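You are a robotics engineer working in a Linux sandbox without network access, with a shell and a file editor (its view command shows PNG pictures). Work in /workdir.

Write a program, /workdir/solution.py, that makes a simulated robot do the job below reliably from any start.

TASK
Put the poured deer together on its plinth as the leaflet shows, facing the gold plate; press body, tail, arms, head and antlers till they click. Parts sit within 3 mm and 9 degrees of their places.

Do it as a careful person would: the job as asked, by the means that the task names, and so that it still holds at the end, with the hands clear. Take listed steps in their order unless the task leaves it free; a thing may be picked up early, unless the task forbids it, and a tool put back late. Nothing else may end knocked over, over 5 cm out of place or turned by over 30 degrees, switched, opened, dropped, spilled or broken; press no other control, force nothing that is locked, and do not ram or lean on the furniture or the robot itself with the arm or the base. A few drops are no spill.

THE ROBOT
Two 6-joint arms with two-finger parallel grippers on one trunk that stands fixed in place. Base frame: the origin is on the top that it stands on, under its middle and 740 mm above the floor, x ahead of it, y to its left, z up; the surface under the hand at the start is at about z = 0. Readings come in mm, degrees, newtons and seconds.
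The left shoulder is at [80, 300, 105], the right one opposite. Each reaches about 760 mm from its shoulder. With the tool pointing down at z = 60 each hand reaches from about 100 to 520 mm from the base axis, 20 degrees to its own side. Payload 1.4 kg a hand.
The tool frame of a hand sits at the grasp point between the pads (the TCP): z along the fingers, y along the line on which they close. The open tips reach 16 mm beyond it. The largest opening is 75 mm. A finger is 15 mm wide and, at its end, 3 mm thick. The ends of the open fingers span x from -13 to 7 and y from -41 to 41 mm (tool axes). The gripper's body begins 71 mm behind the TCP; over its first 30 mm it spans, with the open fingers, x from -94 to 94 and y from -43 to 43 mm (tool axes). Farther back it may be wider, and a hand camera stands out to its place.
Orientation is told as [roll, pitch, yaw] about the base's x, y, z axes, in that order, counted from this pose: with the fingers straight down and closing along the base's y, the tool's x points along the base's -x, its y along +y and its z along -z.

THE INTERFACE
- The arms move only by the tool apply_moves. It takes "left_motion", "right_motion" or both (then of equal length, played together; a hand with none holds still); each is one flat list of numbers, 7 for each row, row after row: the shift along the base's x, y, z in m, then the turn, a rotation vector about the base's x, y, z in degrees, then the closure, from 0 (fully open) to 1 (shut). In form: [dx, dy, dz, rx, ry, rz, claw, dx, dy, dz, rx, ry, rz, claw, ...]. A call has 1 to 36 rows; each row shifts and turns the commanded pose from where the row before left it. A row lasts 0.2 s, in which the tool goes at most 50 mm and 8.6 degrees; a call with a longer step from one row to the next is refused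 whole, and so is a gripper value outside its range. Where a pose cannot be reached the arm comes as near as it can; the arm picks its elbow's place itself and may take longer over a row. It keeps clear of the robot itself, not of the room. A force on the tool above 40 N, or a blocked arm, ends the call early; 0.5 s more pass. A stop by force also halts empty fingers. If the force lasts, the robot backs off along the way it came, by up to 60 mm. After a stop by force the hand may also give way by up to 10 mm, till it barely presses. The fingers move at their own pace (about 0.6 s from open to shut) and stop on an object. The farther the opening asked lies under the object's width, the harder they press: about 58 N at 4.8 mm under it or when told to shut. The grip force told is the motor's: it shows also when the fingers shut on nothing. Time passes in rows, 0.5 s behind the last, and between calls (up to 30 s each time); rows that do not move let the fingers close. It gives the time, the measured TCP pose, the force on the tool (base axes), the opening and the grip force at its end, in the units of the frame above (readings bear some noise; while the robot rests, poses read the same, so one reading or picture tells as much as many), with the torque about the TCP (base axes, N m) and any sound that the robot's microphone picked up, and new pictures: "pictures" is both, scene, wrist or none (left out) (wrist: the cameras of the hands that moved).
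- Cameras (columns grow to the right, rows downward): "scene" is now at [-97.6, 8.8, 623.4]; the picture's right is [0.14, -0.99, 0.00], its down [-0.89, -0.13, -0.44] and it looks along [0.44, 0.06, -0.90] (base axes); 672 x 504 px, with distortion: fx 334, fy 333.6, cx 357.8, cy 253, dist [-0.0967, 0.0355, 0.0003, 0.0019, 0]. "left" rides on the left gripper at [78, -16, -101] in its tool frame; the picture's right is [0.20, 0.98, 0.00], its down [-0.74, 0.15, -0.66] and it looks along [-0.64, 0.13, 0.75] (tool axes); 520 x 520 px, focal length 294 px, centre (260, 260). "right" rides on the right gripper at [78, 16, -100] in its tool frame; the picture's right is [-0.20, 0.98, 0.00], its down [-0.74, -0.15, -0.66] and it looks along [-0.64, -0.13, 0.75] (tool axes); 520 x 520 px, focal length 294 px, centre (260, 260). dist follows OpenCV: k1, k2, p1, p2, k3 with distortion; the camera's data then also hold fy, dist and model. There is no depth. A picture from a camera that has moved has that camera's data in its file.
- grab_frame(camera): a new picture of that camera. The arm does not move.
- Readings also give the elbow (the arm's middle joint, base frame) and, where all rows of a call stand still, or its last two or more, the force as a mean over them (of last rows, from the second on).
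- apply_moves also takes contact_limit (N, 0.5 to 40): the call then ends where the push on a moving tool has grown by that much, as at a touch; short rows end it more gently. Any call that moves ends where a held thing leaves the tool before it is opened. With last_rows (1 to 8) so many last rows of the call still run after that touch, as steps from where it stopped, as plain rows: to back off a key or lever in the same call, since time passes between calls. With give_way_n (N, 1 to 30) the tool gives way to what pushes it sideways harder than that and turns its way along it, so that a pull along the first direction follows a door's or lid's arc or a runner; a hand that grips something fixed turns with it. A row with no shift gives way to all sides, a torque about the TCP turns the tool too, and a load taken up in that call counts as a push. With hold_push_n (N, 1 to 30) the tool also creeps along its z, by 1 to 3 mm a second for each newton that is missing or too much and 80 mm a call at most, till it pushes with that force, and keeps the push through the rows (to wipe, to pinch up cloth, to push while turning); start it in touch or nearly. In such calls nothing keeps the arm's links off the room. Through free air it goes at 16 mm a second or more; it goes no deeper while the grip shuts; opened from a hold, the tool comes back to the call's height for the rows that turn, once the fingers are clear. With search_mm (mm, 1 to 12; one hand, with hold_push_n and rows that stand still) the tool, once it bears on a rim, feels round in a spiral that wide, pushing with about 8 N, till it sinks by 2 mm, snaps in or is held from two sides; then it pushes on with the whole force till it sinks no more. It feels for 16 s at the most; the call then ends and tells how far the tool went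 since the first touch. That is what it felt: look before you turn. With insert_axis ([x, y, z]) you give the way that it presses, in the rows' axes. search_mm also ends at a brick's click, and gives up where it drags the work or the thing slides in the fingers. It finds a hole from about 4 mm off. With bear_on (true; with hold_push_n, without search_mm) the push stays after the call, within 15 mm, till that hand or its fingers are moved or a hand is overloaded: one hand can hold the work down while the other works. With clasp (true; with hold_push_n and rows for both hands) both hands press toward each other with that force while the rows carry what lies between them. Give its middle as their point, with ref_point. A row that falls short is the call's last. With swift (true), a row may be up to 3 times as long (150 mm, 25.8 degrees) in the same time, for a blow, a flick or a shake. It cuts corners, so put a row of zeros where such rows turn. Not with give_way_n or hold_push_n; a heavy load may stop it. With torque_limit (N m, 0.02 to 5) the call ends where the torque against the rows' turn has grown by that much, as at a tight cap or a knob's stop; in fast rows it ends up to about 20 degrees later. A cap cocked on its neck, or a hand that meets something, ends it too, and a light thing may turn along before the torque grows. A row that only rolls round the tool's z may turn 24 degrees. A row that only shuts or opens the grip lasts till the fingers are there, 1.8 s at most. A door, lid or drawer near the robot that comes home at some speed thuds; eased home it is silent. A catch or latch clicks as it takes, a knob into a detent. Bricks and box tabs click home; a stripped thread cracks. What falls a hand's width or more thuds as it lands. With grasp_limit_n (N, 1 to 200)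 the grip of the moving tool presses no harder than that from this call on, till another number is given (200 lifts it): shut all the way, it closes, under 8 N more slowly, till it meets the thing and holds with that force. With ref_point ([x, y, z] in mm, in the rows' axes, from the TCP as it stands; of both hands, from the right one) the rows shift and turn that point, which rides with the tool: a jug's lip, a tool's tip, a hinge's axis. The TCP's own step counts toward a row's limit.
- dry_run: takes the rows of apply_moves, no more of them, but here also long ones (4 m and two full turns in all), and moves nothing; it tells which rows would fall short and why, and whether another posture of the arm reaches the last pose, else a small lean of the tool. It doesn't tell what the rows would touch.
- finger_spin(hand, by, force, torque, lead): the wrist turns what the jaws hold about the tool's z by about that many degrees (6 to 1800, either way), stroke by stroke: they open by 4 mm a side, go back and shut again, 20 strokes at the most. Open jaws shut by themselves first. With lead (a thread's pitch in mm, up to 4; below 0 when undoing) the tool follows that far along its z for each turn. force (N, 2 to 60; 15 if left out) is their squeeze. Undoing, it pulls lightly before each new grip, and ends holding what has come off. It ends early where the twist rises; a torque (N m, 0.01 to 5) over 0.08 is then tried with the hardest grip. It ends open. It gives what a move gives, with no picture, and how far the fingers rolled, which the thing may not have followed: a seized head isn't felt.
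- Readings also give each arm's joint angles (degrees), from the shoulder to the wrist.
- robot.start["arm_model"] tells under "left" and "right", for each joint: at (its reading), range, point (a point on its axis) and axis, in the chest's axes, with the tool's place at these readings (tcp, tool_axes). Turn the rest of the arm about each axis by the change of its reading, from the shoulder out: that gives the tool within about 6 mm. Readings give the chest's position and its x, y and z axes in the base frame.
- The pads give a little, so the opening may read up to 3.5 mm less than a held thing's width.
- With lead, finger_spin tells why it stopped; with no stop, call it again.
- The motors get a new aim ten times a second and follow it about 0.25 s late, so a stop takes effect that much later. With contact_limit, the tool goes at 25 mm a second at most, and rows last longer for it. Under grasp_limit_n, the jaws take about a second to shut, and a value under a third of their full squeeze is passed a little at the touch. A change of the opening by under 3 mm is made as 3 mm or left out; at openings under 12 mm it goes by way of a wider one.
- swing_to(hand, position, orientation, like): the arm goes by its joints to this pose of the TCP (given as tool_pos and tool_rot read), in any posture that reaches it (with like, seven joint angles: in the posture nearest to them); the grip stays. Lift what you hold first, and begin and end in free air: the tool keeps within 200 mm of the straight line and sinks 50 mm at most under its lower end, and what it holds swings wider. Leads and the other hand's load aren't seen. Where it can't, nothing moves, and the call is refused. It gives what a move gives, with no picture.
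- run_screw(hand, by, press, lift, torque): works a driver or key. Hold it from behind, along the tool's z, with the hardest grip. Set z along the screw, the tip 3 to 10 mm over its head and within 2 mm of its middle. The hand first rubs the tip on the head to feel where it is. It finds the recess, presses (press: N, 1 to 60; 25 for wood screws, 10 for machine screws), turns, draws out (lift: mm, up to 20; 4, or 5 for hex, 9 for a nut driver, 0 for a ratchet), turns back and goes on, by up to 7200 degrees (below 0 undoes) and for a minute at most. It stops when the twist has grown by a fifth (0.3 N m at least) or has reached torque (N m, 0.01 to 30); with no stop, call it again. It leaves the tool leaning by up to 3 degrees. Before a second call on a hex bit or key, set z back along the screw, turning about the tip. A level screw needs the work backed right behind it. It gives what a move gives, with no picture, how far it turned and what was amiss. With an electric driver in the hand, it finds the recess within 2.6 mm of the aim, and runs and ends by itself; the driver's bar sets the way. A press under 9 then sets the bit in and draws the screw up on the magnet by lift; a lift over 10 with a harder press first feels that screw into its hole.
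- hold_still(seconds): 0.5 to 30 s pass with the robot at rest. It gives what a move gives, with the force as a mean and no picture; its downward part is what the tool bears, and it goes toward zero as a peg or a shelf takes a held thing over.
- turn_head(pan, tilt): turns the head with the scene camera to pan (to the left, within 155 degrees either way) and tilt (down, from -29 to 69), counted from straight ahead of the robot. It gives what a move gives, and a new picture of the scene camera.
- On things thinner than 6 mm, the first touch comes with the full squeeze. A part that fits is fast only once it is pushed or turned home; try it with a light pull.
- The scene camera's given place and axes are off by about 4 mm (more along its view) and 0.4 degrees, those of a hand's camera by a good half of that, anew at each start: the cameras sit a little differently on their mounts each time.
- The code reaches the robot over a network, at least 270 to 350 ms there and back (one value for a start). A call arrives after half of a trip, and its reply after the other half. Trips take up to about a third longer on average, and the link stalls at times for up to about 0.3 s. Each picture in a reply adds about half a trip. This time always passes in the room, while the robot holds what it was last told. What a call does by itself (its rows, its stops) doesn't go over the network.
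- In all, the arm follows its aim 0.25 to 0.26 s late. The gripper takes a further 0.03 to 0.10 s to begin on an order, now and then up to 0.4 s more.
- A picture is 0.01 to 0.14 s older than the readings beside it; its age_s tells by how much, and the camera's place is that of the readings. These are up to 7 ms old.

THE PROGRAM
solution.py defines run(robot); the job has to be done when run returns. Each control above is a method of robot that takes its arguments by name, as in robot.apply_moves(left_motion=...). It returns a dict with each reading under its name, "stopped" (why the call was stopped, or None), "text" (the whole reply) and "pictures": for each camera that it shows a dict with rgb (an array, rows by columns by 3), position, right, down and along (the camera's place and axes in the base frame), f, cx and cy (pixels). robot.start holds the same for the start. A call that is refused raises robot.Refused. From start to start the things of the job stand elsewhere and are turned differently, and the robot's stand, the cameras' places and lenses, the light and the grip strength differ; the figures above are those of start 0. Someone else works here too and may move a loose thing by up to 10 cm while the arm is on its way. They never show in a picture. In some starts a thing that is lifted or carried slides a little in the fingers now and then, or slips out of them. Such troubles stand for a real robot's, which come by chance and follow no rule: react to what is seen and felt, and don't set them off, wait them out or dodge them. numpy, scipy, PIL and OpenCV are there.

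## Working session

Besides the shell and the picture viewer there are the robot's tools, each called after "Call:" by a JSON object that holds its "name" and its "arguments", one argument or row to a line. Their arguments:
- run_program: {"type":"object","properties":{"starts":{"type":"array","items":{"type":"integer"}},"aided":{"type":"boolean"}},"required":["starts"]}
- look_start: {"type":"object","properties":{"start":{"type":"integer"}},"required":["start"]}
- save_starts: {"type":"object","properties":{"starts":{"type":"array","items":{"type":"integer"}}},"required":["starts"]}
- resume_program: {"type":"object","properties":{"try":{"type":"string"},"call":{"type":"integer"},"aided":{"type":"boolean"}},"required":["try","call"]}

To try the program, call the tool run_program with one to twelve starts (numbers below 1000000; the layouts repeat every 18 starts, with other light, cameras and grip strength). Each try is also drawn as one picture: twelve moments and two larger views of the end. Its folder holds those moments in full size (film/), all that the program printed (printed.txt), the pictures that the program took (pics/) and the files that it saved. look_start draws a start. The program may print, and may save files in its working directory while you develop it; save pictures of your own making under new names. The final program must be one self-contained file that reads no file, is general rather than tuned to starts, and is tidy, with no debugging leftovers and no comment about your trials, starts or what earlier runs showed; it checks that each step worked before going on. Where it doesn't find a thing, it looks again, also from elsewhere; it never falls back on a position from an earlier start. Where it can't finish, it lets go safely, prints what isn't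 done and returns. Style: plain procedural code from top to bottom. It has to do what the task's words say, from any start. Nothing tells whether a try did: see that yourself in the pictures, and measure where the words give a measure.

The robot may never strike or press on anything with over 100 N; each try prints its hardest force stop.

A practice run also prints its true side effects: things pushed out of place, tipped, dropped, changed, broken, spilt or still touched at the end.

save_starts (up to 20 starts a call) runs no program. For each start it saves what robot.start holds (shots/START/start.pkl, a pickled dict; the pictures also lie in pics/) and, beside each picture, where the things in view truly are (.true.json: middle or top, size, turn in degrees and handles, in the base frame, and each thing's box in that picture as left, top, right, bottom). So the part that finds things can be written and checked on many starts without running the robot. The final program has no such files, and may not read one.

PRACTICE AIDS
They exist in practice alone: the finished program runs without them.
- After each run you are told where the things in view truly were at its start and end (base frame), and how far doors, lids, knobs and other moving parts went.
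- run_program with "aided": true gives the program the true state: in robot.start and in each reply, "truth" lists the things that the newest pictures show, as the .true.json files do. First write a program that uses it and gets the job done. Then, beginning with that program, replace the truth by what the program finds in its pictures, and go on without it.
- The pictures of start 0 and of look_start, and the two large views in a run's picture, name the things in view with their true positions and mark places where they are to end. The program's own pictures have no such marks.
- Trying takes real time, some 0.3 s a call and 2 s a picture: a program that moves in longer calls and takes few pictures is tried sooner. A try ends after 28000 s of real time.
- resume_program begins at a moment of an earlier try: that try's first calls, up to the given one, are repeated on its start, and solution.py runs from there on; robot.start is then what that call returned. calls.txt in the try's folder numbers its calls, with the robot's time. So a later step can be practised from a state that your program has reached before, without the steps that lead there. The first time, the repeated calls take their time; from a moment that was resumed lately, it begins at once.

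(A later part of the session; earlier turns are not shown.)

Call:
{"name": "run_program", "arguments": {
  "starts": [359,360,361,362,363,364,365,366,367,368,369,370]
}}

```text
start 359: the program ran to its end; ended at 1613 s after 595 calls; force stops 0; side effects: none; picture: runs/059_start359/film.png
truly, at the start (base frame, mm): figure plinth middle [429.0, 180.0, 32.0], turned -72.0 degrees; deer leg middle [463.0, 8.0, 18.0], turned -48.0 degrees; deer leg middle [235.0, 170.0, 18.0], turned -52.0 degrees; bell collar middle [313.0, 127.0, 6.0], turned -91.0 degrees; deer body middle [251.0, 268.0, 37.0], turned -44.0 degrees; deer head middle [484.0, 442.0, 23.0], turned 140.0 degrees; deer tail middle [333.0, -129.0, 51.0], turned -91.0 degrees; deer arm middle [229.0, -82.0, 10.0], turned 14.0 degrees; antler middle [323.0, -87.0, 61.0], turned 179.0 degrees; deer arm middle [242.0, 67.0, 10.0], turned -151.0 degrees; antler middle [320.0, -213.0, 61.0], turned -1.0 degrees; figure parts rack middle [329.0, -129.0, 22.0], turned -91.0 degrees; deer leaflet middle [645.0, 125.0, 133.0], turned -84.0 degrees
truly, at the end (base frame, mm): figure plinth middle [434.0, 180.0, 32.0], turned -73.0 degrees; deer leg middle [438.0, 164.0, 32.0], turned -71.0 degrees; deer leg middle [428.0, 196.0, 32.0], turned 106.0 degrees; bell collar middle [429.0, 179.0, 106.0], turned -72.0 degrees; deer body middle [438.0, 182.0, 87.0], turned -72.0 degrees; deer head middle [429.0, 180.0, 136.0], turned -73.0 degrees; deer tail middle [466.0, 191.0, 74.0], turned -74.0 degrees; deer arm middle [445.0, 146.0, 89.0], turned -72.0 degrees; antler middle [439.0, 162.0, 176.0], turned -75.0 degrees; deer arm middle [423.0, 214.0, 89.0], turned -72.0 degrees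; antler middle [427.0, 201.0, 175.0], turned -72.0 degrees
The deer is put together.

start 360: the program ran to its end; ended at 1496 s after 512 calls; force stops 0; side effects: none; picture: runs/059_start360/film.png
truly, at the start (base frame, mm): figure plinth middle [196.0, 44.0, 32.0], turned -109.0 degrees; deer leg middle [153.0, 228.0, 18.0], turned 179.0 degrees; deer leg middle [285.0, 173.0, 18.0], turned 28.0 degrees; bell collar middle [494.0, -184.0, 6.0], turned 89.0 degrees; deer body middle [345.0, 87.0, 37.0], turned -157.0 degrees; deer head middle [310.0, 409.0, 23.0], turned -176.0 degrees; deer tail middle [348.0, -90.0, 51.0], turned -91.0 degrees; deer arm middle [168.0, -120.0, 10.0], turned -53.0 degrees; antler middle [337.0, -48.0, 61.0], turned 179.0 degrees; deer arm middle [391.0, -327.0, 10.0], turned 111.0 degrees; antler middle [336.0, -174.0, 61.0], turned -1.0 degrees; deer leaflet middle [577.0, 189.0, 133.0], turned -79.0 degrees; figure parts rack middle [344.0, -90.0, 22.0], turned -91.0 degrees
truly, at the end (base frame, mm): figure plinth middle [194.0, 40.0, 32.0], turned -112.0 degrees; deer leg middle [201.0, 56.0, 32.0], turned 126.0 degrees; deer leg middle [188.0, 24.0, 32.0], turned -49.0 degrees; bell collar middle [190.0, 41.0, 106.0], turned -111.0 degrees; deer body middle [199.0, 38.0, 87.0], turned -112.0 degrees; deer head middle [191.0, 42.0, 136.0], turned -112.0 degrees; deer tail middle [226.0, 27.0, 74.0], turned -113.0 degrees; deer arm middle [181.0, 7.0, 89.0], turned -113.0 degrees; antler middle [187.0, 23.0, 177.0], turned -112.0 degrees; deer arm middle [208.0, 73.0, 89.0], turned -112.0 degrees; antler middle [203.0, 61.0, 175.0], turned -113.0 degrees
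The deer is put together.

start 361: the program ran to its end; ended at 1679 s after 574 calls; force stops 0; side effects: none; picture: runs/059_start361/film.png
truly, at the start (base frame, mm): figure plinth middle [414.0, 221.0, 32.0], turned 7.0 degrees; deer leg middle [156.0, -31.0, 18.0], turned -61.0 degrees; deer leg middle [309.0, 7.0, 18.0], turned 111.0 degrees; bell collar middle [272.0, -104.0, 6.0], turned -22.0 degrees; deer body middle [475.0, 28.0, 37.0], turned -121.0 degrees; deer head middle [172.0, 211.0, 23.0], turned -2.0 degrees; deer tail middle [415.0, -143.0, 51.0], turned -87.0 degrees; deer arm middle [251.0, -257.0, 10.0], turned 139.0 degrees; antler middle [402.0, -102.0, 61.0], turned -177.0 degrees; deer arm middle [312.0, -178.0, 10.0], turned -42.0 degrees; antler middle [408.0, -227.0, 61.0], turned 3.0 degrees; figure parts rack middle [411.0, -143.0, 22.0], turned -87.0 degrees; deer leaflet middle [654.0, 61.0, 133.0], turned -95.0 degrees
truly, at the end (base frame, mm): figure plinth middle [414.0, 221.0, 32.0], turned 7.0 degrees; deer leg middle [398.0, 219.0, 32.0], turned 104.0 degrees; bell collar middle [415.0, 216.0, 106.0], turned 9.0 degrees; deer body middle [414.0, 226.0, 87.0], turned 7.0 degrees; deer head middle [414.0, 217.0, 136.0], turned 8.0 degrees; deer tail middle [410.0, 255.0, 74.0], turned 8.0 degrees; antler middle [433.0, 224.0, 176.0], turned 8.0 degrees; deer arm middle [379.0, 216.0, 89.0], turned 7.0 degrees; antler middle [392.0, 218.0, 175.0], turned 8.0 degrees
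first leg: the first leg is not where it should be
The deer is put together.

start 362: the program ran to its end; ended at 2062 s after 724 calls; force stops 0; side effects: none; picture: runs/059_start362/film.png
truly, at the start (base frame, mm): figure plinth middle [202.0, 221.0, 32.0], turned -161.0 degrees; deer leg middle [286.0, -54.0, 18.0], turned -26.0 degrees; deer leg middle [273.0, 14.0, 18.0], turned -159.0 degrees; bell collar middle [409.0, -58.0, 6.0], turned -35.0 degrees; deer body middle [523.0, 247.0, 37.0], turned 31.0 degrees; deer head middle [199.0, 87.0, 23.0], turned -84.0 degrees; deer tail middle [389.0, -264.0, 51.0], turned -99.0 degrees; deer arm middle [216.0, -110.0, 10.0], turned -93.0 degrees; antler middle [384.0, -221.0, 61.0], turned 171.0 degrees; deer arm middle [221.0, -222.0, 10.0], turned 144.0 degrees; antler middle [365.0, -346.0, 61.0], turned -9.0 degrees; figure parts rack middle [385.0, -264.0, 22.0], turned -99.0 degrees; deer leaflet middle [624.0, -83.0, 133.0], turned -99.0 degrees
truly, at the end (base frame, mm): figure plinth middle [240.0, 222.0, 32.0], turned 177.0 degrees; deer leg middle [223.0, 224.0, 32.0], turned -74.0 degrees; bell collar middle [240.0, 227.0, 106.0], turned 177.0 degrees; deer body middle [239.0, 217.0, 87.0], turned 177.0 degrees; deer head middle [240.0, 227.0, 135.0], turned 176.0 degrees; deer tail middle [238.0, 189.0, 74.0], turned 177.0 degrees; deer arm middle [204.0, 225.0, 89.0], turned 176.0 degrees; antler middle [220.0, 224.0, 176.0], turned 176.0 degrees; deer arm middle [276.0, 221.0, 89.0], turned 178.0 degrees; antler middle [261.0, 221.0, 175.0], turned 177.0 degrees
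The deer is put together.

start 363: the program ran to its end; ended at 1632 s after 576 calls; force stops 0; side effects: none; picture: runs/059_start363/film.png
truly, at the start (base frame, mm): figure plinth middle [180.0, 83.0, 32.0], turned 2.0 degrees; deer leg middle [489.0, -57.0, 18.0], turned -172.0 degrees; deer leg middle [396.0, -70.0, 18.0], turned -150.0 degrees; bell collar middle [383.0, -1.0, 6.0], turned -35.0 degrees; deer body middle [510.0, 242.0, 37.0], turned 109.0 degrees; deer head middle [311.0, 356.0, 23.0], turned 159.0 degrees; deer tail middle [292.0, -172.0, 51.0], turned -96.0 degrees; deer arm middle [465.0, -321.0, 10.0], turned 153.0 degrees; antler middle [286.0, -129.0, 61.0], turned 174.0 degrees; deer arm middle [245.0, -178.0, 10.0], turned -50.0 degrees; antler middle [272.0, -254.0, 61.0], turned -6.0 degrees; figure parts rack middle [289.0, -171.0, 22.0], turned -96.0 degrees; deer leaflet middle [666.0, -35.0, 133.0], turned -91.0 degrees
truly, at the end (base frame, mm): figure plinth middle [209.0, 109.0, 32.0], turned -19.0 degrees; deer leg middle [193.0, 114.0, 32.0], turned 85.0 degrees; bell collar middle [207.0, 105.0, 106.0], turned -19.0 degrees; deer body middle [210.0, 114.0, 87.0], turned -19.0 degrees; deer head middle [207.0, 105.0, 136.0], turned -19.0 degrees; deer tail middle [220.0, 141.0, 74.0], turned -19.0 degrees; deer arm middle [243.0, 97.0, 89.0], turned -20.0 degrees; antler middle [227.0, 103.0, 176.0], turned -18.0 degrees; deer arm middle [175.0, 120.0, 89.0], turned -19.0 degrees; antler middle [188.0, 116.0, 175.0], turned -18.0 degrees
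The deer is put together.

start 364: the program ran to its end; ended at 1458 s after 508 calls; force stops 0; side effects: none; picture: runs/059_start364/film.png
truly, at the start (base frame, mm): figure plinth middle [297.0, 70.0, 32.0], turned -147.0 degrees; deer leg middle [205.0, 260.0, 18.0], turned -176.0 degrees; deer leg middle [297.0, 230.0, 18.0], turned 80.0 degrees; bell collar middle [158.0, -118.0, 6.0], turned -125.0 degrees; deer body middle [128.0, 47.0, 37.0], turned 87.0 degrees; deer head middle [125.0, 178.0, 23.0], turned -167.0 degrees; deer tail middle [323.0, -149.0, 51.0], turned -72.0 degrees; deer arm middle [394.0, -333.0, 10.0], turned -81.0 degrees; antler middle [299.0, -113.0, 61.0], turned -162.0 degrees; deer arm middle [425.0, 74.0, 10.0], turned -63.0 degrees; antler middle [338.0, -233.0, 61.0], turned 18.0 degrees; figure parts rack middle [319.0, -150.0, 22.0], turned -72.0 degrees; deer leaflet middle [582.0, 111.0, 133.0], turned -90.0 degrees
truly, at the end (base frame, mm): figure plinth middle [297.0, 70.0, 32.0], turned -146.0 degrees; deer leg middle [311.0, 79.0, 32.0], turned 38.0 degrees; deer leg middle [283.0, 60.0, 32.0], turned -6.0 degrees; bell collar middle [294.0, 73.0, 106.0], turned -146.0 degrees; deer body middle [299.0, 65.0, 87.0], turned -147.0 degrees; deer head middle [295.0, 73.0, 135.0], turned -146.0 degrees; deer tail middle [315.0, 41.0, 74.0], turned -147.0 degrees; deer arm middle [267.0, 50.0, 89.0], turned -147.0 degrees; antler middle [280.0, 59.0, 176.0], turned -148.0 degrees; deer arm middle [327.0, 89.0, 89.0], turned -147.0 degrees; antler middle [314.0, 81.0, 176.0], turned -146.0 degrees
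The deer is put together.

start 365: the program ran to its end; ended at 1621 s after 521 calls; force stops 0; side effects: none; picture: runs/059_start365/film.png
truly, at the start (base frame, mm): figure plinth middle [302.0, 137.0, 32.0], turned -95.0 degrees; deer leg middle [173.0, 225.0, 18.0], turned -47.0 degrees; deer leg middle [129.0, 431.0, 18.0], turned 48.0 degrees; bell collar middle [171.0, 305.0, 6.0], turned 159.0 degrees; deer body middle [358.0, 401.0, 37.0], turned 79.0 degrees; deer head middle [328.0, 256.0, 23.0], turned -170.0 degrees; deer tail middle [247.0, -123.0, 51.0], turned -69.0 degrees; deer arm middle [282.0, -68.0, 10.0], turned -69.0 degrees; antler middle [221.0, -88.0, 61.0], turned -159.0 degrees; deer arm middle [178.0, 46.0, 10.0], turned 17.0 degrees; antler middle [268.0, -206.0, 61.0], turned 21.0 degrees; figure parts rack middle [244.0, -125.0, 22.0], turned -69.0 degrees; deer leaflet middle [609.0, 124.0, 133.0], turned -88.0 degrees
truly, at the end (base frame, mm): figure plinth middle [304.0, 135.0, 32.0], turned -98.0 degrees; deer leg middle [306.0, 152.0, 32.0], turned 46.0 degrees; deer leg middle [301.0, 118.0, 32.0], turned -167.0 degrees; bell collar middle [299.0, 136.0, 106.0], turned -98.0 degrees; deer body middle [309.0, 135.0, 87.0], turned -97.0 degrees; deer head middle [300.0, 136.0, 135.0], turned -97.0 degrees; deer tail middle [337.0, 131.0, 74.0], turned -96.0 degrees; deer arm middle [299.0, 100.0, 89.0], turned -98.0 degrees; antler middle [301.0, 115.0, 176.0], turned -98.0 degrees; deer arm middle [308.0, 171.0, 89.0], turned -97.0 degrees; antler middle [306.0, 156.0, 176.0], turned -97.0 degrees
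collar: the collar has slid too far in the fingers
The deer is put together.

start 366: the program ran to its end; ended at 1364 s after 460 calls; force stops 0; side effects: none; picture: runs/059_start366/film.png
truly, at the start (base frame, mm): figure plinth middle [225.0, -42.0, 32.0], turned -116.0 degrees; deer leg middle [305.0, 167.0, 18.0], turned -95.0 degrees; deer leg middle [434.0, 150.0, 18.0], turned 103.0 degrees; bell collar middle [351.0, -142.0, 6.0], turned 58.0 degrees; deer body middle [126.0, 112.0, 37.0], turned 154.0 degrees; deer head middle [465.0, 358.0, 23.0], turned 85.0 degrees; deer tail middle [449.0, -139.0, 51.0], turned -81.0 degrees; deer arm middle [307.0, 80.0, 10.0], turned -12.0 degrees; antler middle [431.0, -99.0, 61.0], turned -171.0 degrees; deer arm middle [468.0, -341.0, 10.0], turned -77.0 degrees; antler middle [450.0, -224.0, 61.0], turned 9.0 degrees; figure parts rack middle [445.0, -140.0, 22.0], turned -81.0 degrees; deer leaflet middle [645.0, 31.0, 133.0], turned -100.0 degrees
truly, at the end (base frame, mm): figure plinth middle [225.0, -42.0, 32.0], turned -117.0 degrees; deer leg middle [217.0, -57.0, 32.0], turned -179.0 degrees; deer leg middle [233.0, -27.0, 32.0], turned -148.0 degrees; bell collar middle [220.0, -39.0, 106.0], turned -117.0 degrees; deer body middle [229.0, -44.0, 87.0], turned -117.0 degrees; deer head middle [221.0, -40.0, 135.0], turned -116.0 degrees; deer tail middle [255.0, -57.0, 74.0], turned -118.0 degrees; deer arm middle [208.0, -74.0, 89.0], turned -118.0 degrees; antler middle [216.0, -59.0, 176.0], turned -117.0 degrees; deer arm middle [241.0, -10.0, 89.0], turned -118.0 degrees; antler middle [234.0, -22.0, 175.0], turned -115.0 degrees
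The deer is put together.

start 367: the program ran to its end; ended at 1679 s after 600 calls; force stops 0; side effects: none; picture: runs/059_start367/film.png
truly, at the start (base frame, mm): figure plinth middle [236.0, 231.0, 32.0], turned -56.0 degrees; deer leg middle [167.0, 116.0, 18.0], turned 32.0 degrees; deer leg middle [394.0, 91.0, 18.0], turned 17.0 degrees; bell collar middle [454.0, -288.0, 6.0], turned 14.0 degrees; deer body middle [403.0, 347.0, 37.0], turned -58.0 degrees; deer head middle [406.0, 507.0, 23.0], turned 146.0 degrees; deer tail middle [283.0, -159.0, 51.0], turned -74.0 degrees; deer arm middle [298.0, 2.0, 10.0], turned 8.0 degrees; antler middle [260.0, -122.0, 61.0], turned -164.0 degrees; deer arm middle [299.0, 60.0, 10.0], turned -155.0 degrees; antler middle [295.0, -243.0, 61.0], turned 16.0 degrees; figure parts rack middle [279.0, -160.0, 22.0], turned -74.0 degrees; deer leaflet middle [618.0, -10.0, 133.0], turned -83.0 degrees
truly, at the end (base frame, mm): figure plinth middle [236.0, 230.0, 32.0], turned -57.0 degrees; deer leg middle [227.0, 244.0, 32.0], turned 39.0 degrees; deer leg middle [245.0, 216.0, 32.0], turned -10.0 degrees; bell collar middle [233.0, 227.0, 106.0], turned -57.0 degrees; deer body middle [240.0, 233.0, 87.0], turned -56.0 degrees; deer head middle [232.0, 228.0, 135.0], turned -57.0 degrees; deer tail middle [264.0, 249.0, 74.0], turned -56.0 degrees; deer arm middle [256.0, 200.0, 89.0], turned -57.0 degrees; antler middle [247.0, 213.0, 176.0], turned -57.0 degrees; deer arm middle [216.0, 260.0, 89.0], turned -57.0 degrees; antler middle [224.0, 247.0, 176.0], turned -57.0 degrees
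body: the left arm stopped on its way: stopped in row 4 (left hand): the held thing left the tool; the commanded pose is now the measured one
green arm: the green arm has slipped out of the left hand
The deer is put together.

start 368: the program ran to its end; ended at 453 s after 148 calls; force stops 1, the hardest at 40 N; side effects: deer leg0 is still touched; picture: runs/059_start368/film.png
truly, at the start (base frame, mm): figure plinth middle [371.0, 162.0, 32.0], turned 173.0 degrees; deer leg middle [293.0, 345.0, 18.0], turned 11.0 degrees; bell collar middle [326.0, 263.0, 6.0], turned 120.0 degrees; deer body middle [470.0, 365.0, 37.0], turned -139.0 degrees; deer head middle [223.0, 134.0, 23.0], turned 82.0 degrees; deer tail middle [319.0, -25.0, 51.0], turned -93.0 degrees; deer arm middle [487.0, 220.0, 10.0], turned 134.0 degrees; antler middle [310.0, 17.0, 61.0], turned 177.0 degrees; deer arm middle [465.0, -14.0, 10.0], turned -129.0 degrees; antler middle [304.0, -109.0, 61.0], turned -3.0 degrees; figure parts rack middle [315.0, -25.0, 22.0], turned -93.0 degrees; deer leaflet middle [656.0, 103.0, 133.0], turned -91.0 degrees
truly, at the end (base frame, mm): figure plinth middle [371.0, 162.0, 32.0], turned 173.0 degrees; deer leg middle [330.0, 498.0, 485.0], turned -59.0 degrees; deer leg middle [293.0, 345.0, 18.0], turned 11.0 degrees; bell collar middle [326.0, 263.0, 6.0], turned 120.0 degrees; deer body middle [470.0, 365.0, 37.0], turned -139.0 degrees; deer head middle [223.0, 134.0, 23.0], turned 82.0 degrees; deer tail middle [319.0, -25.0, 51.0], turned -93.0 degrees; deer arm middle [487.0, 220.0, 10.0], turned 134.0 degrees; deer arm middle [465.0, -14.0, 10.0], turned -129.0 degrees; antler middle [304.0, -109.0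, 61.0], turned -3.0 degrees; figure parts rack middle [315.0, -25.0, 22.0], turned -93.0 degrees
first leg: the first leg has slipped out of the left hand
first leg: the right arm can't go on
first leg: the right arm stopped on its way: stopped in row 1 (right hand): the force on the tool passed its limit at 40 N (the readings are from after the stop) (hand on the other arm); the commanded pose is now the measured one
first leg: the right arm can't go on
first leg: the right arm can't go on
first leg: the right arm can't go on
first leg: the right arm can't go on
first leg: the right arm can't go on
first leg: the right arm can't go on
first leg: the right arm can't go on
bring: the first leg could not be brought home
park: the right arm can't go on
lay_down: there is no room to put the first leg down
park: the right arm can't go on
Not done: first leg, second leg, body, tail, orange arm, green arm, collar, head, gold antler, blue antler.

start 369: the program ran to its end; ended at 1494 s after 553 calls; force stops 0; side effects: none; picture: runs/059_start369/film.png
truly, at the start (base frame, mm): figure plinth middle [437.0, -113.0, 32.0], turned -169.0 degrees; deer leg middle [220.0, 50.0, 18.0], turned -104.0 degrees; deer leg middle [341.0, 265.0, 18.0], turned 139.0 degrees; bell collar middle [333.0, -71.0, 6.0], turned 121.0 degrees; deer body middle [136.0, 30.0, 37.0], turned -9.0 degrees; deer head middle [387.0, 101.0, 23.0], turned 158.0 degrees; deer tail middle [367.0, -308.0, 51.0], turned -114.0 degrees; deer arm middle [226.0, -335.0, 10.0], turned 143.0 degrees; antler middle [374.0, -265.0, 61.0], turned 156.0 degrees; deer arm middle [318.0, -149.0, 10.0], turned -44.0 degrees; antler middle [322.0, -380.0, 61.0], turned -24.0 degrees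; figure parts rack middle [363.0, -307.0, 22.0], turned -114.0 degrees; deer leaflet middle [624.0, -101.0, 133.0], turned -91.0 degrees
truly, at the end (base frame, mm): figure plinth middle [438.0, -113.0, 32.0], turned -170.0 degrees; deer leg middle [422.0, -116.0, 32.0], turned -76.0 degrees; deer leg middle [455.0, -111.0, 32.0], turned 75.0 degrees; bell collar middle [437.0, -109.0, 106.0], turned -169.0 degrees; deer body middle [439.0, -118.0, 87.0], turned -170.0 degrees; deer head middle [438.0, -109.0, 136.0], turned -170.0 degrees; deer tail middle [444.0, -147.0, 74.0], turned -171.0 degrees; deer arm middle [403.0, -119.0, 89.0], turned -170.0 degrees; antler middle [420.0, -117.0, 177.0], turned -170.0 degrees; deer arm middle [474.0, -108.0, 89.0], turned -171.0 degrees; antler middle [460.0, -110.0, 175.0], turned -171.0 degrees
The deer is put together.

start 370: the program ran to its end; ended at 1767 s after 634 calls; force stops 0; side effects: none; picture: runs/059_start370/film.png
truly, at the start (base frame, mm): figure plinth middle [204.0, 52.0, 32.0], turned 159.0 degrees; deer leg middle [384.0, 314.0, 18.0], turned -72.0 degrees; deer leg middle [423.0, 70.0, 18.0], turned 2.0 degrees; bell collar middle [227.0, -96.0, 6.0], turned -111.0 degrees; deer body middle [138.0, 209.0, 37.0], turned -167.0 degrees; deer head middle [448.0, 387.0, 23.0], turned -174.0 degrees; deer tail middle [348.0, -203.0, 51.0], turned -63.0 degrees; deer arm middle [319.0, 152.0, 10.0], turned -133.0 degrees; antler middle [319.0, -171.0, 61.0], turned -153.0 degrees; deer arm middle [228.0, -257.0, 10.0], turned 168.0 degrees; antler middle [376.0, -284.0, 61.0], turned 27.0 degrees; figure parts rack middle [345.0, -205.0, 22.0], turned -63.0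 degrees; deer leaflet middle [576.0, 33.0, 133.0], turned -96.0 degrees
truly, at the end (base frame, mm): figure plinth middle [204.0, 53.0, 32.0], turned 159.0 degrees; deer leg middle [188.0, 59.0, 32.0], turned 74.0 degrees; bell collar middle [205.0, 57.0, 106.0], turned 156.0 degrees; deer body middle [202.0, 48.0, 87.0], turned 158.0 degrees; deer head middle [206.0, 57.0, 135.0], turned 158.0 degrees; deer tail middle [191.0, 21.0, 74.0], turned 157.0 degrees; deer arm middle [170.0, 66.0, 89.0], turned 157.0 degrees; antler middle [186.0, 61.0, 176.0], turned 158.0 degrees; antler middle [224.0, 45.0, 175.0], turned 158.0 degrees
first leg: the first leg is not where it should be
The deer is put together.
```

View /workdir/runs/059_start368/film.png

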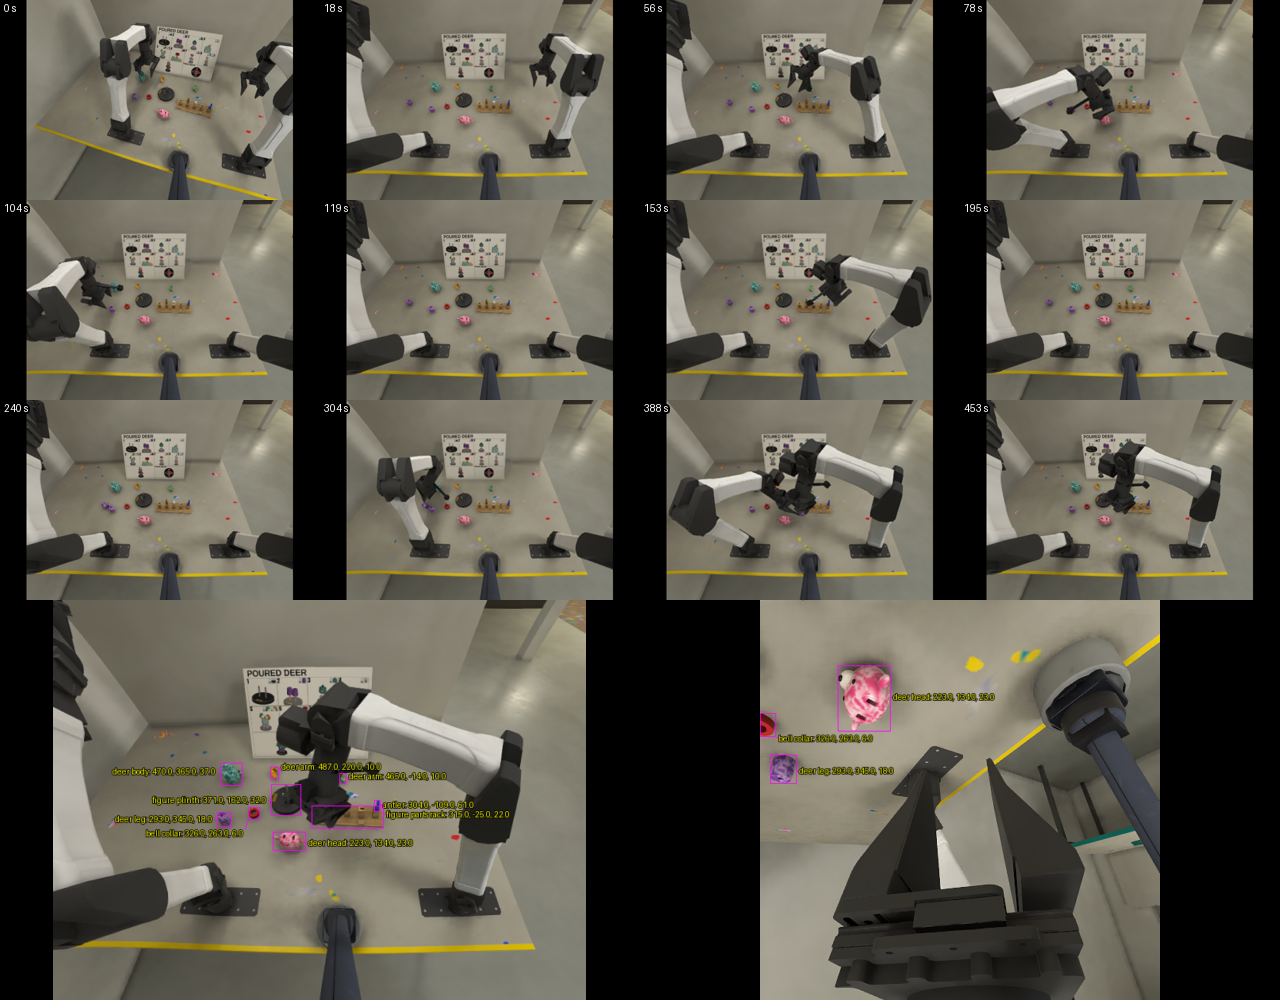

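```bash
cd /workdir; cat src/50_room.py; ls runs/059_start368/pics | grep png | tail -32 | tr '\n' ' '; sed -n '55,110p' runs/059_start368/calls.txt | awk '{printf "%s:%s%s ", $1,$2,($4=="grab_frame"?"G":"")}'
```

```text
# ---------------------------------------------------------------- keeping clear

BOOTH = (790, 670)
# Balls that fill the trunk's foot and the left arm's: x, y, z, radius.
FEET = np.array([(16, 11, 32, 38), (4, 5, 80, 31), (55, 300, 75, 58)] + [
    (x, 300 + side * y, 44, 22) for x, y in ((35, 92), (61, 98), (81, 89), (88, 70), (88, 45)) for side in BOTH])
# Balls by which the robot keeps its right hand clear of itself: the same, and the share of the opening that adds to y.
GUARDS = np.array([(93, 31, -110, 0, 0), (83, 15, -107, 13, 0), (28, 7, -105, 12, 0), (-57, 0, -87, 39, 0), (-44, 0, -174, 29, 0)] + [
    (x, side * y, z, radius, side * share) for side in BOTH for x, y, z, radius, share in (
        (4, 2, 14, 1, 0.5), (-8, 2, 14, 1, 0.5), (-11, -3, -20, 18, 0.5), (-43, 7, -47, 18, 0.5), (-84, 14, -59, 11, 0.5),
        (-3, 11, -53, 14, 0.5), (-72, 24, -70, 22, 0))])


def distance_field(shape):
    """A grid of distances from a shape, below zero inside it."""
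    step = max(2.0, np.ptp(shape["corners"], axis=0).max() / 70)
    low, high = shape["corners"].min(0) - 14, shape["corners"].max(0) + 14 + step
    grid = np.stack(np.meshgrid(*[np.arange(a, b, step) for a, b in zip(low, high)], indexing="ij"), -1).astype(np.float32)
    values = np.full(grid.shape[:3], np.inf, np.float32)
    for piece in shape["pieces"]:
        if piece["planes"] is not None:
            planes = piece["planes"].astype(np.float32)
            for layer, points in zip(values, grid):
                np.minimum(layer, (points @ planes[:, :3].T + planes[:, 3]).max(-1), out=layer)
    return {"low": low, "high": grid[-1, -1, -1], "step": step, "values": values}


FIELDS = {name: distance_field(shape) for name, shape in {**SHAPES, "finger": FINGERS[1], "wrist": WRIST}.items()}


def distance_to(name, local):
    """How far points [n, 3] in a shape's own frame are from it."""
    field = FIELDS[name]
    inside = np.clip(local, field["low"], field["high"])
    near = map_coordinates(field["values"], ((inside - field["low"]) / field["step"]).T, order=1, mode="nearest")
    return np.where(near > 0, np.hypot(near, np.linalg.norm(local - inside, axis=1)), near)


def carried(T, balls):
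    """Balls [m, 4] or [n, m, 4] as the poses T[n] place them."""
    centres = balls[..., :3] @ T[:, :3, :3].transpose(0, 2, 1) + T[:, None, :3, 3]
    return np.concatenate([centres, np.broadcast_to(balls[..., 3:], centres.shape[:2] + (1,))], -1)


def link_balls(hand, q):
    shoulder, elbow, forearm_end, wrist = np.moveaxis(arm_points(hand, q)[0], 1, 0)
    plane = about(2, -SIDE[hand] * q[:, 0])
    forearm = plane @ about(1, q[:, 1] + q[:, 2])
    knuckle, motor = elbow - 60 * forearm[..., 0], wrist + 70 * (plane @ about(1, q[:, 1:4].sum(1) - 180))[..., 0]
    chain = [(shoulder + (elbow - shoulder) * t, radius) for t, radius in ((0.3, 48), (0.55, 46), (0.8, 52), (1, 55))]
    chain += [(knuckle, 55)] + [(elbow + forearm @ (-50, 35 * side, 22), 45) for side in BOTH]
    chain += [(knuckle + (forearm_end - knuckle) * t, 46) for t in (0.25, 0.5, 0.75, 1)] + [(motor, 31)]
    return np.stack([np.c_[centre, np.full(len(q), radius)] for centre, radius in chain], 1)


def arm_balls(hand, q, width):
    """Balls [n, m, 4] that fill an arm at the joint angles q[n], with one opening or one for each."""
    shut = hand_balls(hand, 0)
    balls = shut + np.reshape(width, (-1, 1, 1)) * (hand_balls(hand, 1) - shut)
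    balls = np.concatenate([carried(tool_at(hand, q), balls), link_balls(hand, q)], 1)
    return carried(base_error(hand, arm_error(hand))[None], balls.reshape(-1, 4)).reshape(balls.shape)


def gaps_to_things(balls, poses, far=25.0):
    """For each set of balls, the least gap to the table, the booth's walls and the things at poses; far at most."""
    centres, radii = balls[..., :3].reshape(-1, 3), balls[..., 3].ravel()
    gaps = np.minimum(np.minimum.reduce([centres[:, 2], BOOTH[0] - centres[:, 0], BOOTH[1] - np.abs(centres[:, 1])]) - radii, far)
    for name, pose in poses.items():
        corners = apply(pose, SHAPES[name]["corners"])
        low, high = corners.min(0) - far, corners.max(0) + far
        near = np.flatnonzero(centres[:, 2] - radii < high[2])
        near = near[((centres[near] + radii[near, None] > low) & (centres[near] - radii[near, None] < high)).all(1)]
        if len(near):
            gaps[near] = np.minimum(gaps[near], distance_to(name, apply(inverse(pose), centres[near])) - radii[near])
    return gaps.reshape(balls.shape[:2]).min(1)


def gaps_between(balls, others):
    """For each set of balls, the least gap to the other balls [n, k, 4] or [1, k, 4]."""
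    return np.min([(np.linalg.norm(balls[..., :3] - ball[:, None, :3], axis=-1) - balls[..., 3] - ball[:, 3:]).min(1)
                   for ball in np.moveaxis(others, 1, 0)], axis=0)


def gaps_to_hand(balls, width):
    """For each set of balls, given in a tool's frame, the least gap to that hand."""
    x, y, z, radius = np.moveaxis(balls, -1, 0)
    beside = np.stack([x, np.abs(y) - np.reshape(width, (-1, 1)) / 2, z], -1)
    gaps = np.minimum(distance_to("finger", beside.reshape(-1, 3)), distance_to("wrist", balls[..., :3].reshape(-1, 3)) - 6)
    return (gaps.reshape(x.shape) - radius).min(1)


def gaps_to_links(balls, hand, q):
    """For each set of balls, the least gap to an arm's links at the joint angles q[n] or q[1], less the robot's margin."""
    links = link_balls(hand, q)
    links[:, 4:, 3] += 14
    return np.minimum(gaps_between(balls, links), gaps_between(balls, np.array([[(*arm_base(hand), 62)]])))


def gaps_to_arm(balls, hand, q, width, links=True):
    """For each set of balls, the least gap to an arm, or to its hand alone, at the joint angles q[n] or q[1]."""
    T = base_error(hand, arm_error(hand)) @ tool_at(hand, q)
    gaps = gaps_to_hand(carried(np.linalg.inv(T), balls), width)
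    return np.minimum(gaps, gaps_to_links(balls, hand, q)) if links else gaps


def gaps_to_robot(hand, q, width, partner_at, load=np.zeros((0, 4))):
    """How far an arm and its load are from the trunk, the feet and the other arm's links, by the readings as the robot goes."""
    q = q - arm_error(hand)[ZEROS]
    guards = (GUARDS[:, :4] + np.reshape(width, (-1, 1, 1)) * GUARDS[:, 4:] * (0, 1, 0, 0)) * (1, -SIDE[hand], 1, 1)
    T = tool_at(hand, q)
    balls = np.concatenate([carried(T, guards), carried(T, load), link_balls(hand, q)[:, 3:]], 1)
    x, y, z, radius = np.moveaxis(balls, -1, 0)
    pole = np.hypot(x - 32 + z / 3, y) - 21
    plate = np.sqrt(sum(np.maximum(off, 0) ** 2 for off in (np.abs(x - 60) - 35, np.abs(np.abs(y) - 300) - 100, z - 20)))
    return np.minimum.reduce([(np.minimum(pole, plate) - radius).min(1), gaps_to_links(balls, other(hand), partner_at[None]),
                              gaps_between(np.stack([x, np.abs(y), z, radius], -1), FEET[None])])


def padded(balls):
    """The balls with a margin that grows with their size."""
    return np.concatenate([balls[..., :3], balls[..., 3:] + 0.25 * np.minimum(balls[..., 3:], 20)], -1)


def joints_now(hand):
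    return joints_at(hand, pose_of(hand))


def balls_now(hand):
    return arm_balls(hand, joints_now(hand)[None], hands[hand]["width"])[0]


def held_by(hand):
    return next((name for name in things if things[name]["on"] == hand), None)


def free_gaps(hand, q, width):
    """At each of the joint angles q[n], the least gap between the arm with its load and all else, as things stand."""
    name, partner, load = held_by(hand), other(hand), np.zeros((0, 4))
    if name:
        points = apply(things[name]["pose"], skin(name)[::max(len(skin(name)) // 150, 1)])
        load = np.c_[points, np.full(len(points), 0.5)]
    T = base_error(hand, arm_error(hand)) @ tool_at(hand, q)
    balls = np.concatenate([padded(arm_balls(hand, q, width)), carried(T, load)], 1)
    return np.minimum.reduce([gaps_to_things(balls, poses_without(name)),
                              0.6 * gaps_to_robot(hand, q, width, joints_now(partner), load[::3]),
                              gaps_to_arm(balls, partner, joints_now(partner)[None], hands[partner]["width"], links=False)])
033_left.png 036_left.png 038_left.png 041_left.png 044_left.png 047_scene.png 049_left.png 052_left.png 057_right.png 060_right.png 062_right.png 065_right.png 067_scene.png 068_scene.png 072_left.png 074_left.png 078_left.png 083_left.png 090_scene.png 092_left.png 094_scene.png 096_left.png 098_left.png 101_left.png 105_left.png 107_left.png 112_left.png 117_left.png 122_left.png 122_right.png 125_left.png 125_right.png 55:212.0 56:213.7 57:214.9 58:216.4 59:217.4 60:219.1 61:220.6 62:222.3 63:223.3 64:230.7 65:232.2 66:233.6 67:238.1 68:239.6 69:239.8G 70:245.8 71:246.8 72:252.2 73:252.6G 74:257.7 75:258.8 76:262.8 77:263.8 78:270.4 79:271.4 80:303.6 81:306.1 82:307.1 83:310.1 84:311.2 85:312.7 86:313.8 87:314.9 88:316.6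 89:317.6 90:319.1 91:320.8 92:322.4 93:323.4 94:343.4 95:344.7 96:350.6 97:351.7 98:367.8 99:368.8 100:381.8 101:383.4 102:384.9 103:386.3 104:387.5 105:388.5 106:389.6 107:391.0 108:392.4 109:393.7 110:395.2 
```

```bash
cd /workdir && wc -l solution.py && cmp solution.py /tmp/solution_059.py && echo same && sed -n 85,135p runs/059_start368/calls.txt | cut -c1-220 && cat runs/059_start368/printed.txt | cut -c1-200 | head -50
```

```text
2925 solution.py
same
85 312.7 s apply_moves
86 313.8 s apply_moves
87 314.9 s apply_moves
88 316.6 s apply_moves
89 317.6 s apply_moves
90 319.1 s apply_moves
91 320.8 s apply_moves
92 322.4 s apply_moves
93 323.4 s apply_moves
94 343.4 s apply_moves
95 344.7 s apply_moves
96 350.6 s apply_moves
97 351.7 s apply_moves
98 367.8 s apply_moves
99 368.8 s apply_moves
100 381.8 s apply_moves
101 383.4 s apply_moves
102 384.9 s apply_moves
103 386.3 s apply_moves
104 387.5 s apply_moves
105 388.5 s apply_moves
106 389.6 s apply_moves
107 391.0 s apply_moves
108 392.4 s apply_moves
109 393.7 s apply_moves
110 395.2 s apply_moves
111 396.6 s apply_moves
112 398.0 s apply_moves
113 399.0 s apply_moves
114 403.3 s apply_moves
115 411.6 s apply_moves
116 412.7 s apply_moves
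117 413.7 s apply_moves
118 415.1 s apply_moves
119 416.5 s apply_moves
120 418.3 s apply_moves
121 419.4 s apply_moves
122 420.4 s apply_moves
123 421.8 s apply_moves
124 423.2 s apply_moves
125 424.3 s apply_moves
126 425.4 s apply_moves
127 426.8 s apply_moves
128 428.2 s apply_moves
129 429.4 s apply_moves
130 430.4 s apply_moves
131 431.9 s apply_moves
132 433.4 s apply_moves
133 434.5 s apply_moves
134 435.5 s apply_moves
135 437.0 s apply_moves
first leg: the first leg has slipped out of the left hand
first leg: the right arm can't go on
first leg: the right arm stopped on its way: stopped in row 1 (right hand): the force on the tool passed its limit at 40 N (the readings are from after the stop) (hand on the other arm); the commanded
first leg: the right arm can't go on
first leg: the right arm can't go on
first leg: the right arm can't go on
first leg: the right arm can't go on
first leg: the right arm can't go on
first leg: the right arm can't go on
first leg: the right arm can't go on
bring: the first leg could not be brought home
park: the right arm can't go on
lay_down: there is no room to put the first leg down
park: the right arm can't go on
Not done: first leg, second leg, body, tail, orange arm, green arm, collar, head, gold antler, blue antler.
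```

```bash
cd /workdir && cat src/70_moves.py
```

```text
# ---------------------------------------------------------------- moving

ROW_MM, ROW_DEGREES, MOST_ROWS, OPENING = 36, 7, 36, 75
REST = np.zeros(6)
ABOVE_ALL = 100


class Trouble(Exception):
    """A step did not work as it should."""


def row(hand, step):
    return [float(x) for x in (*np.divide(step[:3], 1000), *step[3:], hands[hand]["closure"])]


def motion(hand, steps):
    return {hand + "_motion": [x for step in steps for x in row(hand, step)]}


def mark_fallen(name):
    """Guess that a part lies on the table under where it was."""
    x, y, _ = middle_of(name, pose_of(name))
    things[name].update(fallen=True, fell_from=pose_of(name))
    place_thing(name, None, standing(x, y) @ rest_pose(name, RESTS[kind_of(name)][0]), np.ones(6))


def play(robot, **order):
    """Play rows, and note what the robot then reads, has heard and still holds."""
    try:
        reply = robot.apply_moves(**order)
    except robot.Refused as refusal:
        raise Trouble(f"a move was refused: {refusal}") from None
    belief["clicks"] += "snap" in str(reply.get("heard"))
    for hand in HANDS:
        hands[hand].update(read=read_pose(reply, hand), width=reply[hand + "_grip_width"], force=np.linalg.norm(reply[hand + "_force"]))
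    for hand in HANDS:
        name = held_by(hand)
        if name and hands[hand]["width"] < 1.5:
            mark_fallen(name)
            raise Trouble(f"the {name} has slipped out of the {hand} hand")
    return reply


def drive(robot, hand, steps, **options):
    """Play rows that each shift and turn the hand by one of the steps."""
    return play(robot, **motion(hand, steps), **options)


def steps_through(poses):
    return [difference(b, a) for a, b in zip(poses, poses[1:])]


def steps_along(hand, q):
    """The steps from the hand's present pose through the true joint angles q[n]."""
    return steps_through([hands[hand]["read"]] + [reading_at(hand, angles) for angles in q])


def rows_played(reply, count):
    """How many of so many rows were played before one fell short."""
    short_row = re.search(r"out of reach\D*(\d+)", reply["text"])
    return int(short_row[1]) - 1 if short_row else count


def follow(robot, hand, q):
    """Move through the joint angles q[n] in free air. An arm that can't go on draws back a little the way it came."""
    way = [joints_now(hand), *q]
    ends = arm_balls(hand, np.array([way[0], way[-1]]), hands[hand]["width"])
    now, then = gaps_to_things(ends[:, ON_FINGERS:], poses_without(held_by(hand)))
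    if then < min(now, 0) - 1:
        raise Trouble(f"there is no room for the {hand} arm")
    for first in range(0, len(q), MOST_ROWS):
        stretch = q[first:first + MOST_ROWS]
        reply = drive(robot, hand, steps_along(hand, stretch))
        if reply["stopped"]:
            drive(robot, hand, [REST] * 3)
            raise Trouble(f"the {hand} arm stopped on its way: {reply['stopped']}")
        played = rows_played(reply, len(stretch))
        if played < len(stretch) and np.linalg.norm(difference(reading_at(hand, stretch[-1]), hands[hand]["read"])) > 4:
            impasses[hand].append(joints_now(hand))
            drive(robot, hand, steps_along(hand, way[first + played::-1][:4]))
            raise Trouble(f"the {hand} arm can't go on")


def joint_line(hand, a, b, mm, degrees):
    """Joint angles from after a up to b, in even steps no longer than so many mm and degrees at the tool."""
    T = tool_at(hand, np.linspace(a, b, 9))
    shift = np.linalg.norm(np.diff(T[:, :3, 3], axis=0), axis=1).max()
    swing = Rotation.from_matrix(T[1:, :3, :3] @ T[:-1, :3, :3].transpose(0, 2, 1)).magnitude().max()
    return np.linspace(a, b, int(8 * max(shift / mm, np.degrees(swing) / degrees)) + 2)[1:]


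def straight_line(hand, T, mm):
    """Joint angles that take the tool straight to T in steps no longer than mm."""
    start = pose_of(hand)
    way = difference(T, start)
    count = int(max(np.linalg.norm(way[:3]) / mm, np.linalg.norm(way[3:]) / min(mm / 2, ROW_DEGREES))) + 1
    q = joints_at(hand, np.array([nudged(start, way * i / count) for i in range(1, count + 1)]))
    if room_at(hand, q[-1]) < min(room_at(hand, joints_now(hand)), -6):
        raise Trouble(f"the {hand} arm does not reach that far")
    return q


def glide(robot, hand, T, mm=10):
    follow(robot, hand, straight_line(hand, T, mm))


def settle(robot, hand, T, within):
    """Bring the tool to T in spite of the joints' friction, asking less and less where they stick and slip."""
        miss = difference(T, pose_of(hand))
        if np.linalg.norm(miss * (1, 1, 0.5, 0.5, 0.5, 0.3)) < within * max(tried / 3, 1):
            break
        glide(robot, hand, nudged(pose_of(hand), max(1 - tried / 10, 0.6) * miss), 5)


def set_opening(robot, hand, width):
    closure = float(np.clip(1 - width / OPENING, 0, 1))
    if closure != hands[hand]["closure"]:
        hands[hand]["closure"] = closure
        return drive(robot, hand, [REST])


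def way_through(hand, nodes, margin, high):
    """The shortest way from the first node to the second that keeps the margin (mm) wherever its ends allow it, or None.

    A high way also keeps the fingers above all that someone may have pushed under them, but for a steep rise and descent.
    """
    width = hands[hand]["width"]
    gaps, room, tips = free_gaps(hand, nodes, width), room_at(hand, nodes), tool_at(hand, nodes[:2]) @ FINGERTIPS
    usable = (room > min(room[:2].min() - 0.5, margin / 3)) & (gaps > min(gaps[:2].min() + 2, margin))
    usable[:2] = True
    nodes, gaps, room = nodes[usable], gaps[usable], room[usable]
    lengths = np.linalg.norm((nodes[:, None] - nodes[None]) * (1, 1, 1, 0.6, 0.6, 0.3), axis=-1) + 8

    def too_low(q):
        tip = tool_at(hand, q) @ FINGERTIPS
        floor = (tips[:, 2] + np.linalg.norm(tip[:, None, :2] - tips[:, :2], axis=-1) - 25).min(1)
        return high & (tip[:, 2] < np.minimum(floor, ABOVE_ALL))

    lengths[too_low(nodes)] = np.inf
    clear = set()
    for _ in range(150):
        before = dijkstra(lengths, indices=0, return_predecessors=True)[1]
        if before[1] < 0:
            break
        way = [1]
        while way[0]:
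            way.insert(0, before[way[0]])
        for a, b in zip(way, way[1:]):
            if (a, b) not in clear:
                q = joint_line(hand, nodes[a], nodes[b], 7, 2.5)
                gone = np.arange(1, len(q) + 1)
                needed = np.minimum(np.minimum(gaps[a] + gone, gaps[b] + gone[::-1] - 1) - 1.5, margin)
                cramped = room_at(hand, q).min() < min(room[a], room[b], margin / 2) - 1
                if cramped or too_low(q).any() or (free_gaps(hand, q, width) < needed).any():
                    lengths[a, b] = lengths[b, a] = np.inf
                    break
                clear.add((a, b))
        else:
            return nodes[way]
    return None


def route(hand, goal):
    """The corners of a clear way in joint space from where the arm is to goal, or None."""
    ends, chance = np.array([joints_now(hand), goal]), np.random.default_rng(0)
    nodes = [*ends, PARKED, *chance.uniform((-60, -40, 60, -10, 60, -60), (70, 20, 130, 75, 120, 60), (40, 6))]
    for q in ends:
        T = base_error(hand, arm_error(hand)) @ tool_at(hand, q)
        nodes += [joints_at(hand, raised(backed(T, back), up)) for back, up in ((0, 25), (0, 60), (0, 120), (25, 0), (60, 0), (50, 60))]
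        nodes += [q + (0, -lift, bend, 0, 0, 0) for lift, bend in ((8, 0), (20, 0), (20, 15), (40, 25))]
    for margin, high, extra in ((12, not held_by(hand), 0), (12, False, 10), (5, False, 40)):
        nodes += [q + chance.normal(0, spread, 6) for q in ends for spread in np.linspace(3, 20, extra)]
        corners = way_through(hand, np.array(nodes), margin, high)
        if corners is not None:
            return corners
    return None


def travel(robot, hand, goal):
    """Take the arm to the joint angles goal on a way that is clear of everything."""
    if np.abs(goal - joints_now(hand)).max() < 1:
        return
    corners = route(hand, goal)
    if corners is None:
        raise Trouble(f"no clear way for the {hand} arm")
    rows = []
    for a, b in zip(corners, corners[1:]):
        q = np.vstack([a, joint_line(hand, a, b, ROW_MM, ROW_DEGREES)])
        rows += [0.6 * q[0] + 0.4 * q[1], *(q[:-1] + q[1:])[1:] / 2, 0.2 * q[-2] + 0.8 * q[-1], q[-1]]
    follow(robot, hand, rows)


def open_in_the_clear(robot, hand, width):
    """Change the opening where the fingers can't catch anything by it."""
    widths = np.linspace(hands[hand]["width"], width, 6)
    spots = [joints_now(hand) - (0, lift, 0, 0, 0, 0) for lift in (0, 8, 16, 30)]
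    clear = (q for q in spots if room_at(hand, q) > 0 and free_gaps(hand, np.tile(q, (6, 1)), widths).min() > 8)
    travel(robot, hand, next(clear, PARKED))
    set_opening(robot, hand, width)


def back_away(robot, hand):
    """Draw the fingers straight back until they are clear."""
    backs = np.arange(4, 80, 4)
    q = joints_at(hand, np.array([backed(pose_of(hand), back) for back in backs]))
    gaps = np.where(room_at(hand, q) > 0.5, free_gaps(hand, q, hands[hand]["width"]), -np.inf)
    possible = np.minimum.accumulate(np.where(backs > BACK_OFF, gaps, np.inf)) > 1
    best = np.argmax(np.where(possible, np.minimum(gaps, 13) + 100 * np.minimum(backs, BACK_OFF), -np.inf))
    glide(robot, hand, backed(pose_of(hand), backs[best]), 7)


def park(robot, *arms):
    """Take arms out of the way, in an order in which they get past each other."""
    arms = [hand for hand in arms if np.abs(PARKED - joints_now(hand)).max() > 10]
    if len(arms) == 2 and route(arms[0], PARKED) is None:
        arms.reverse()
    for hand in arms:
        travel(robot, hand, PARKED)
```

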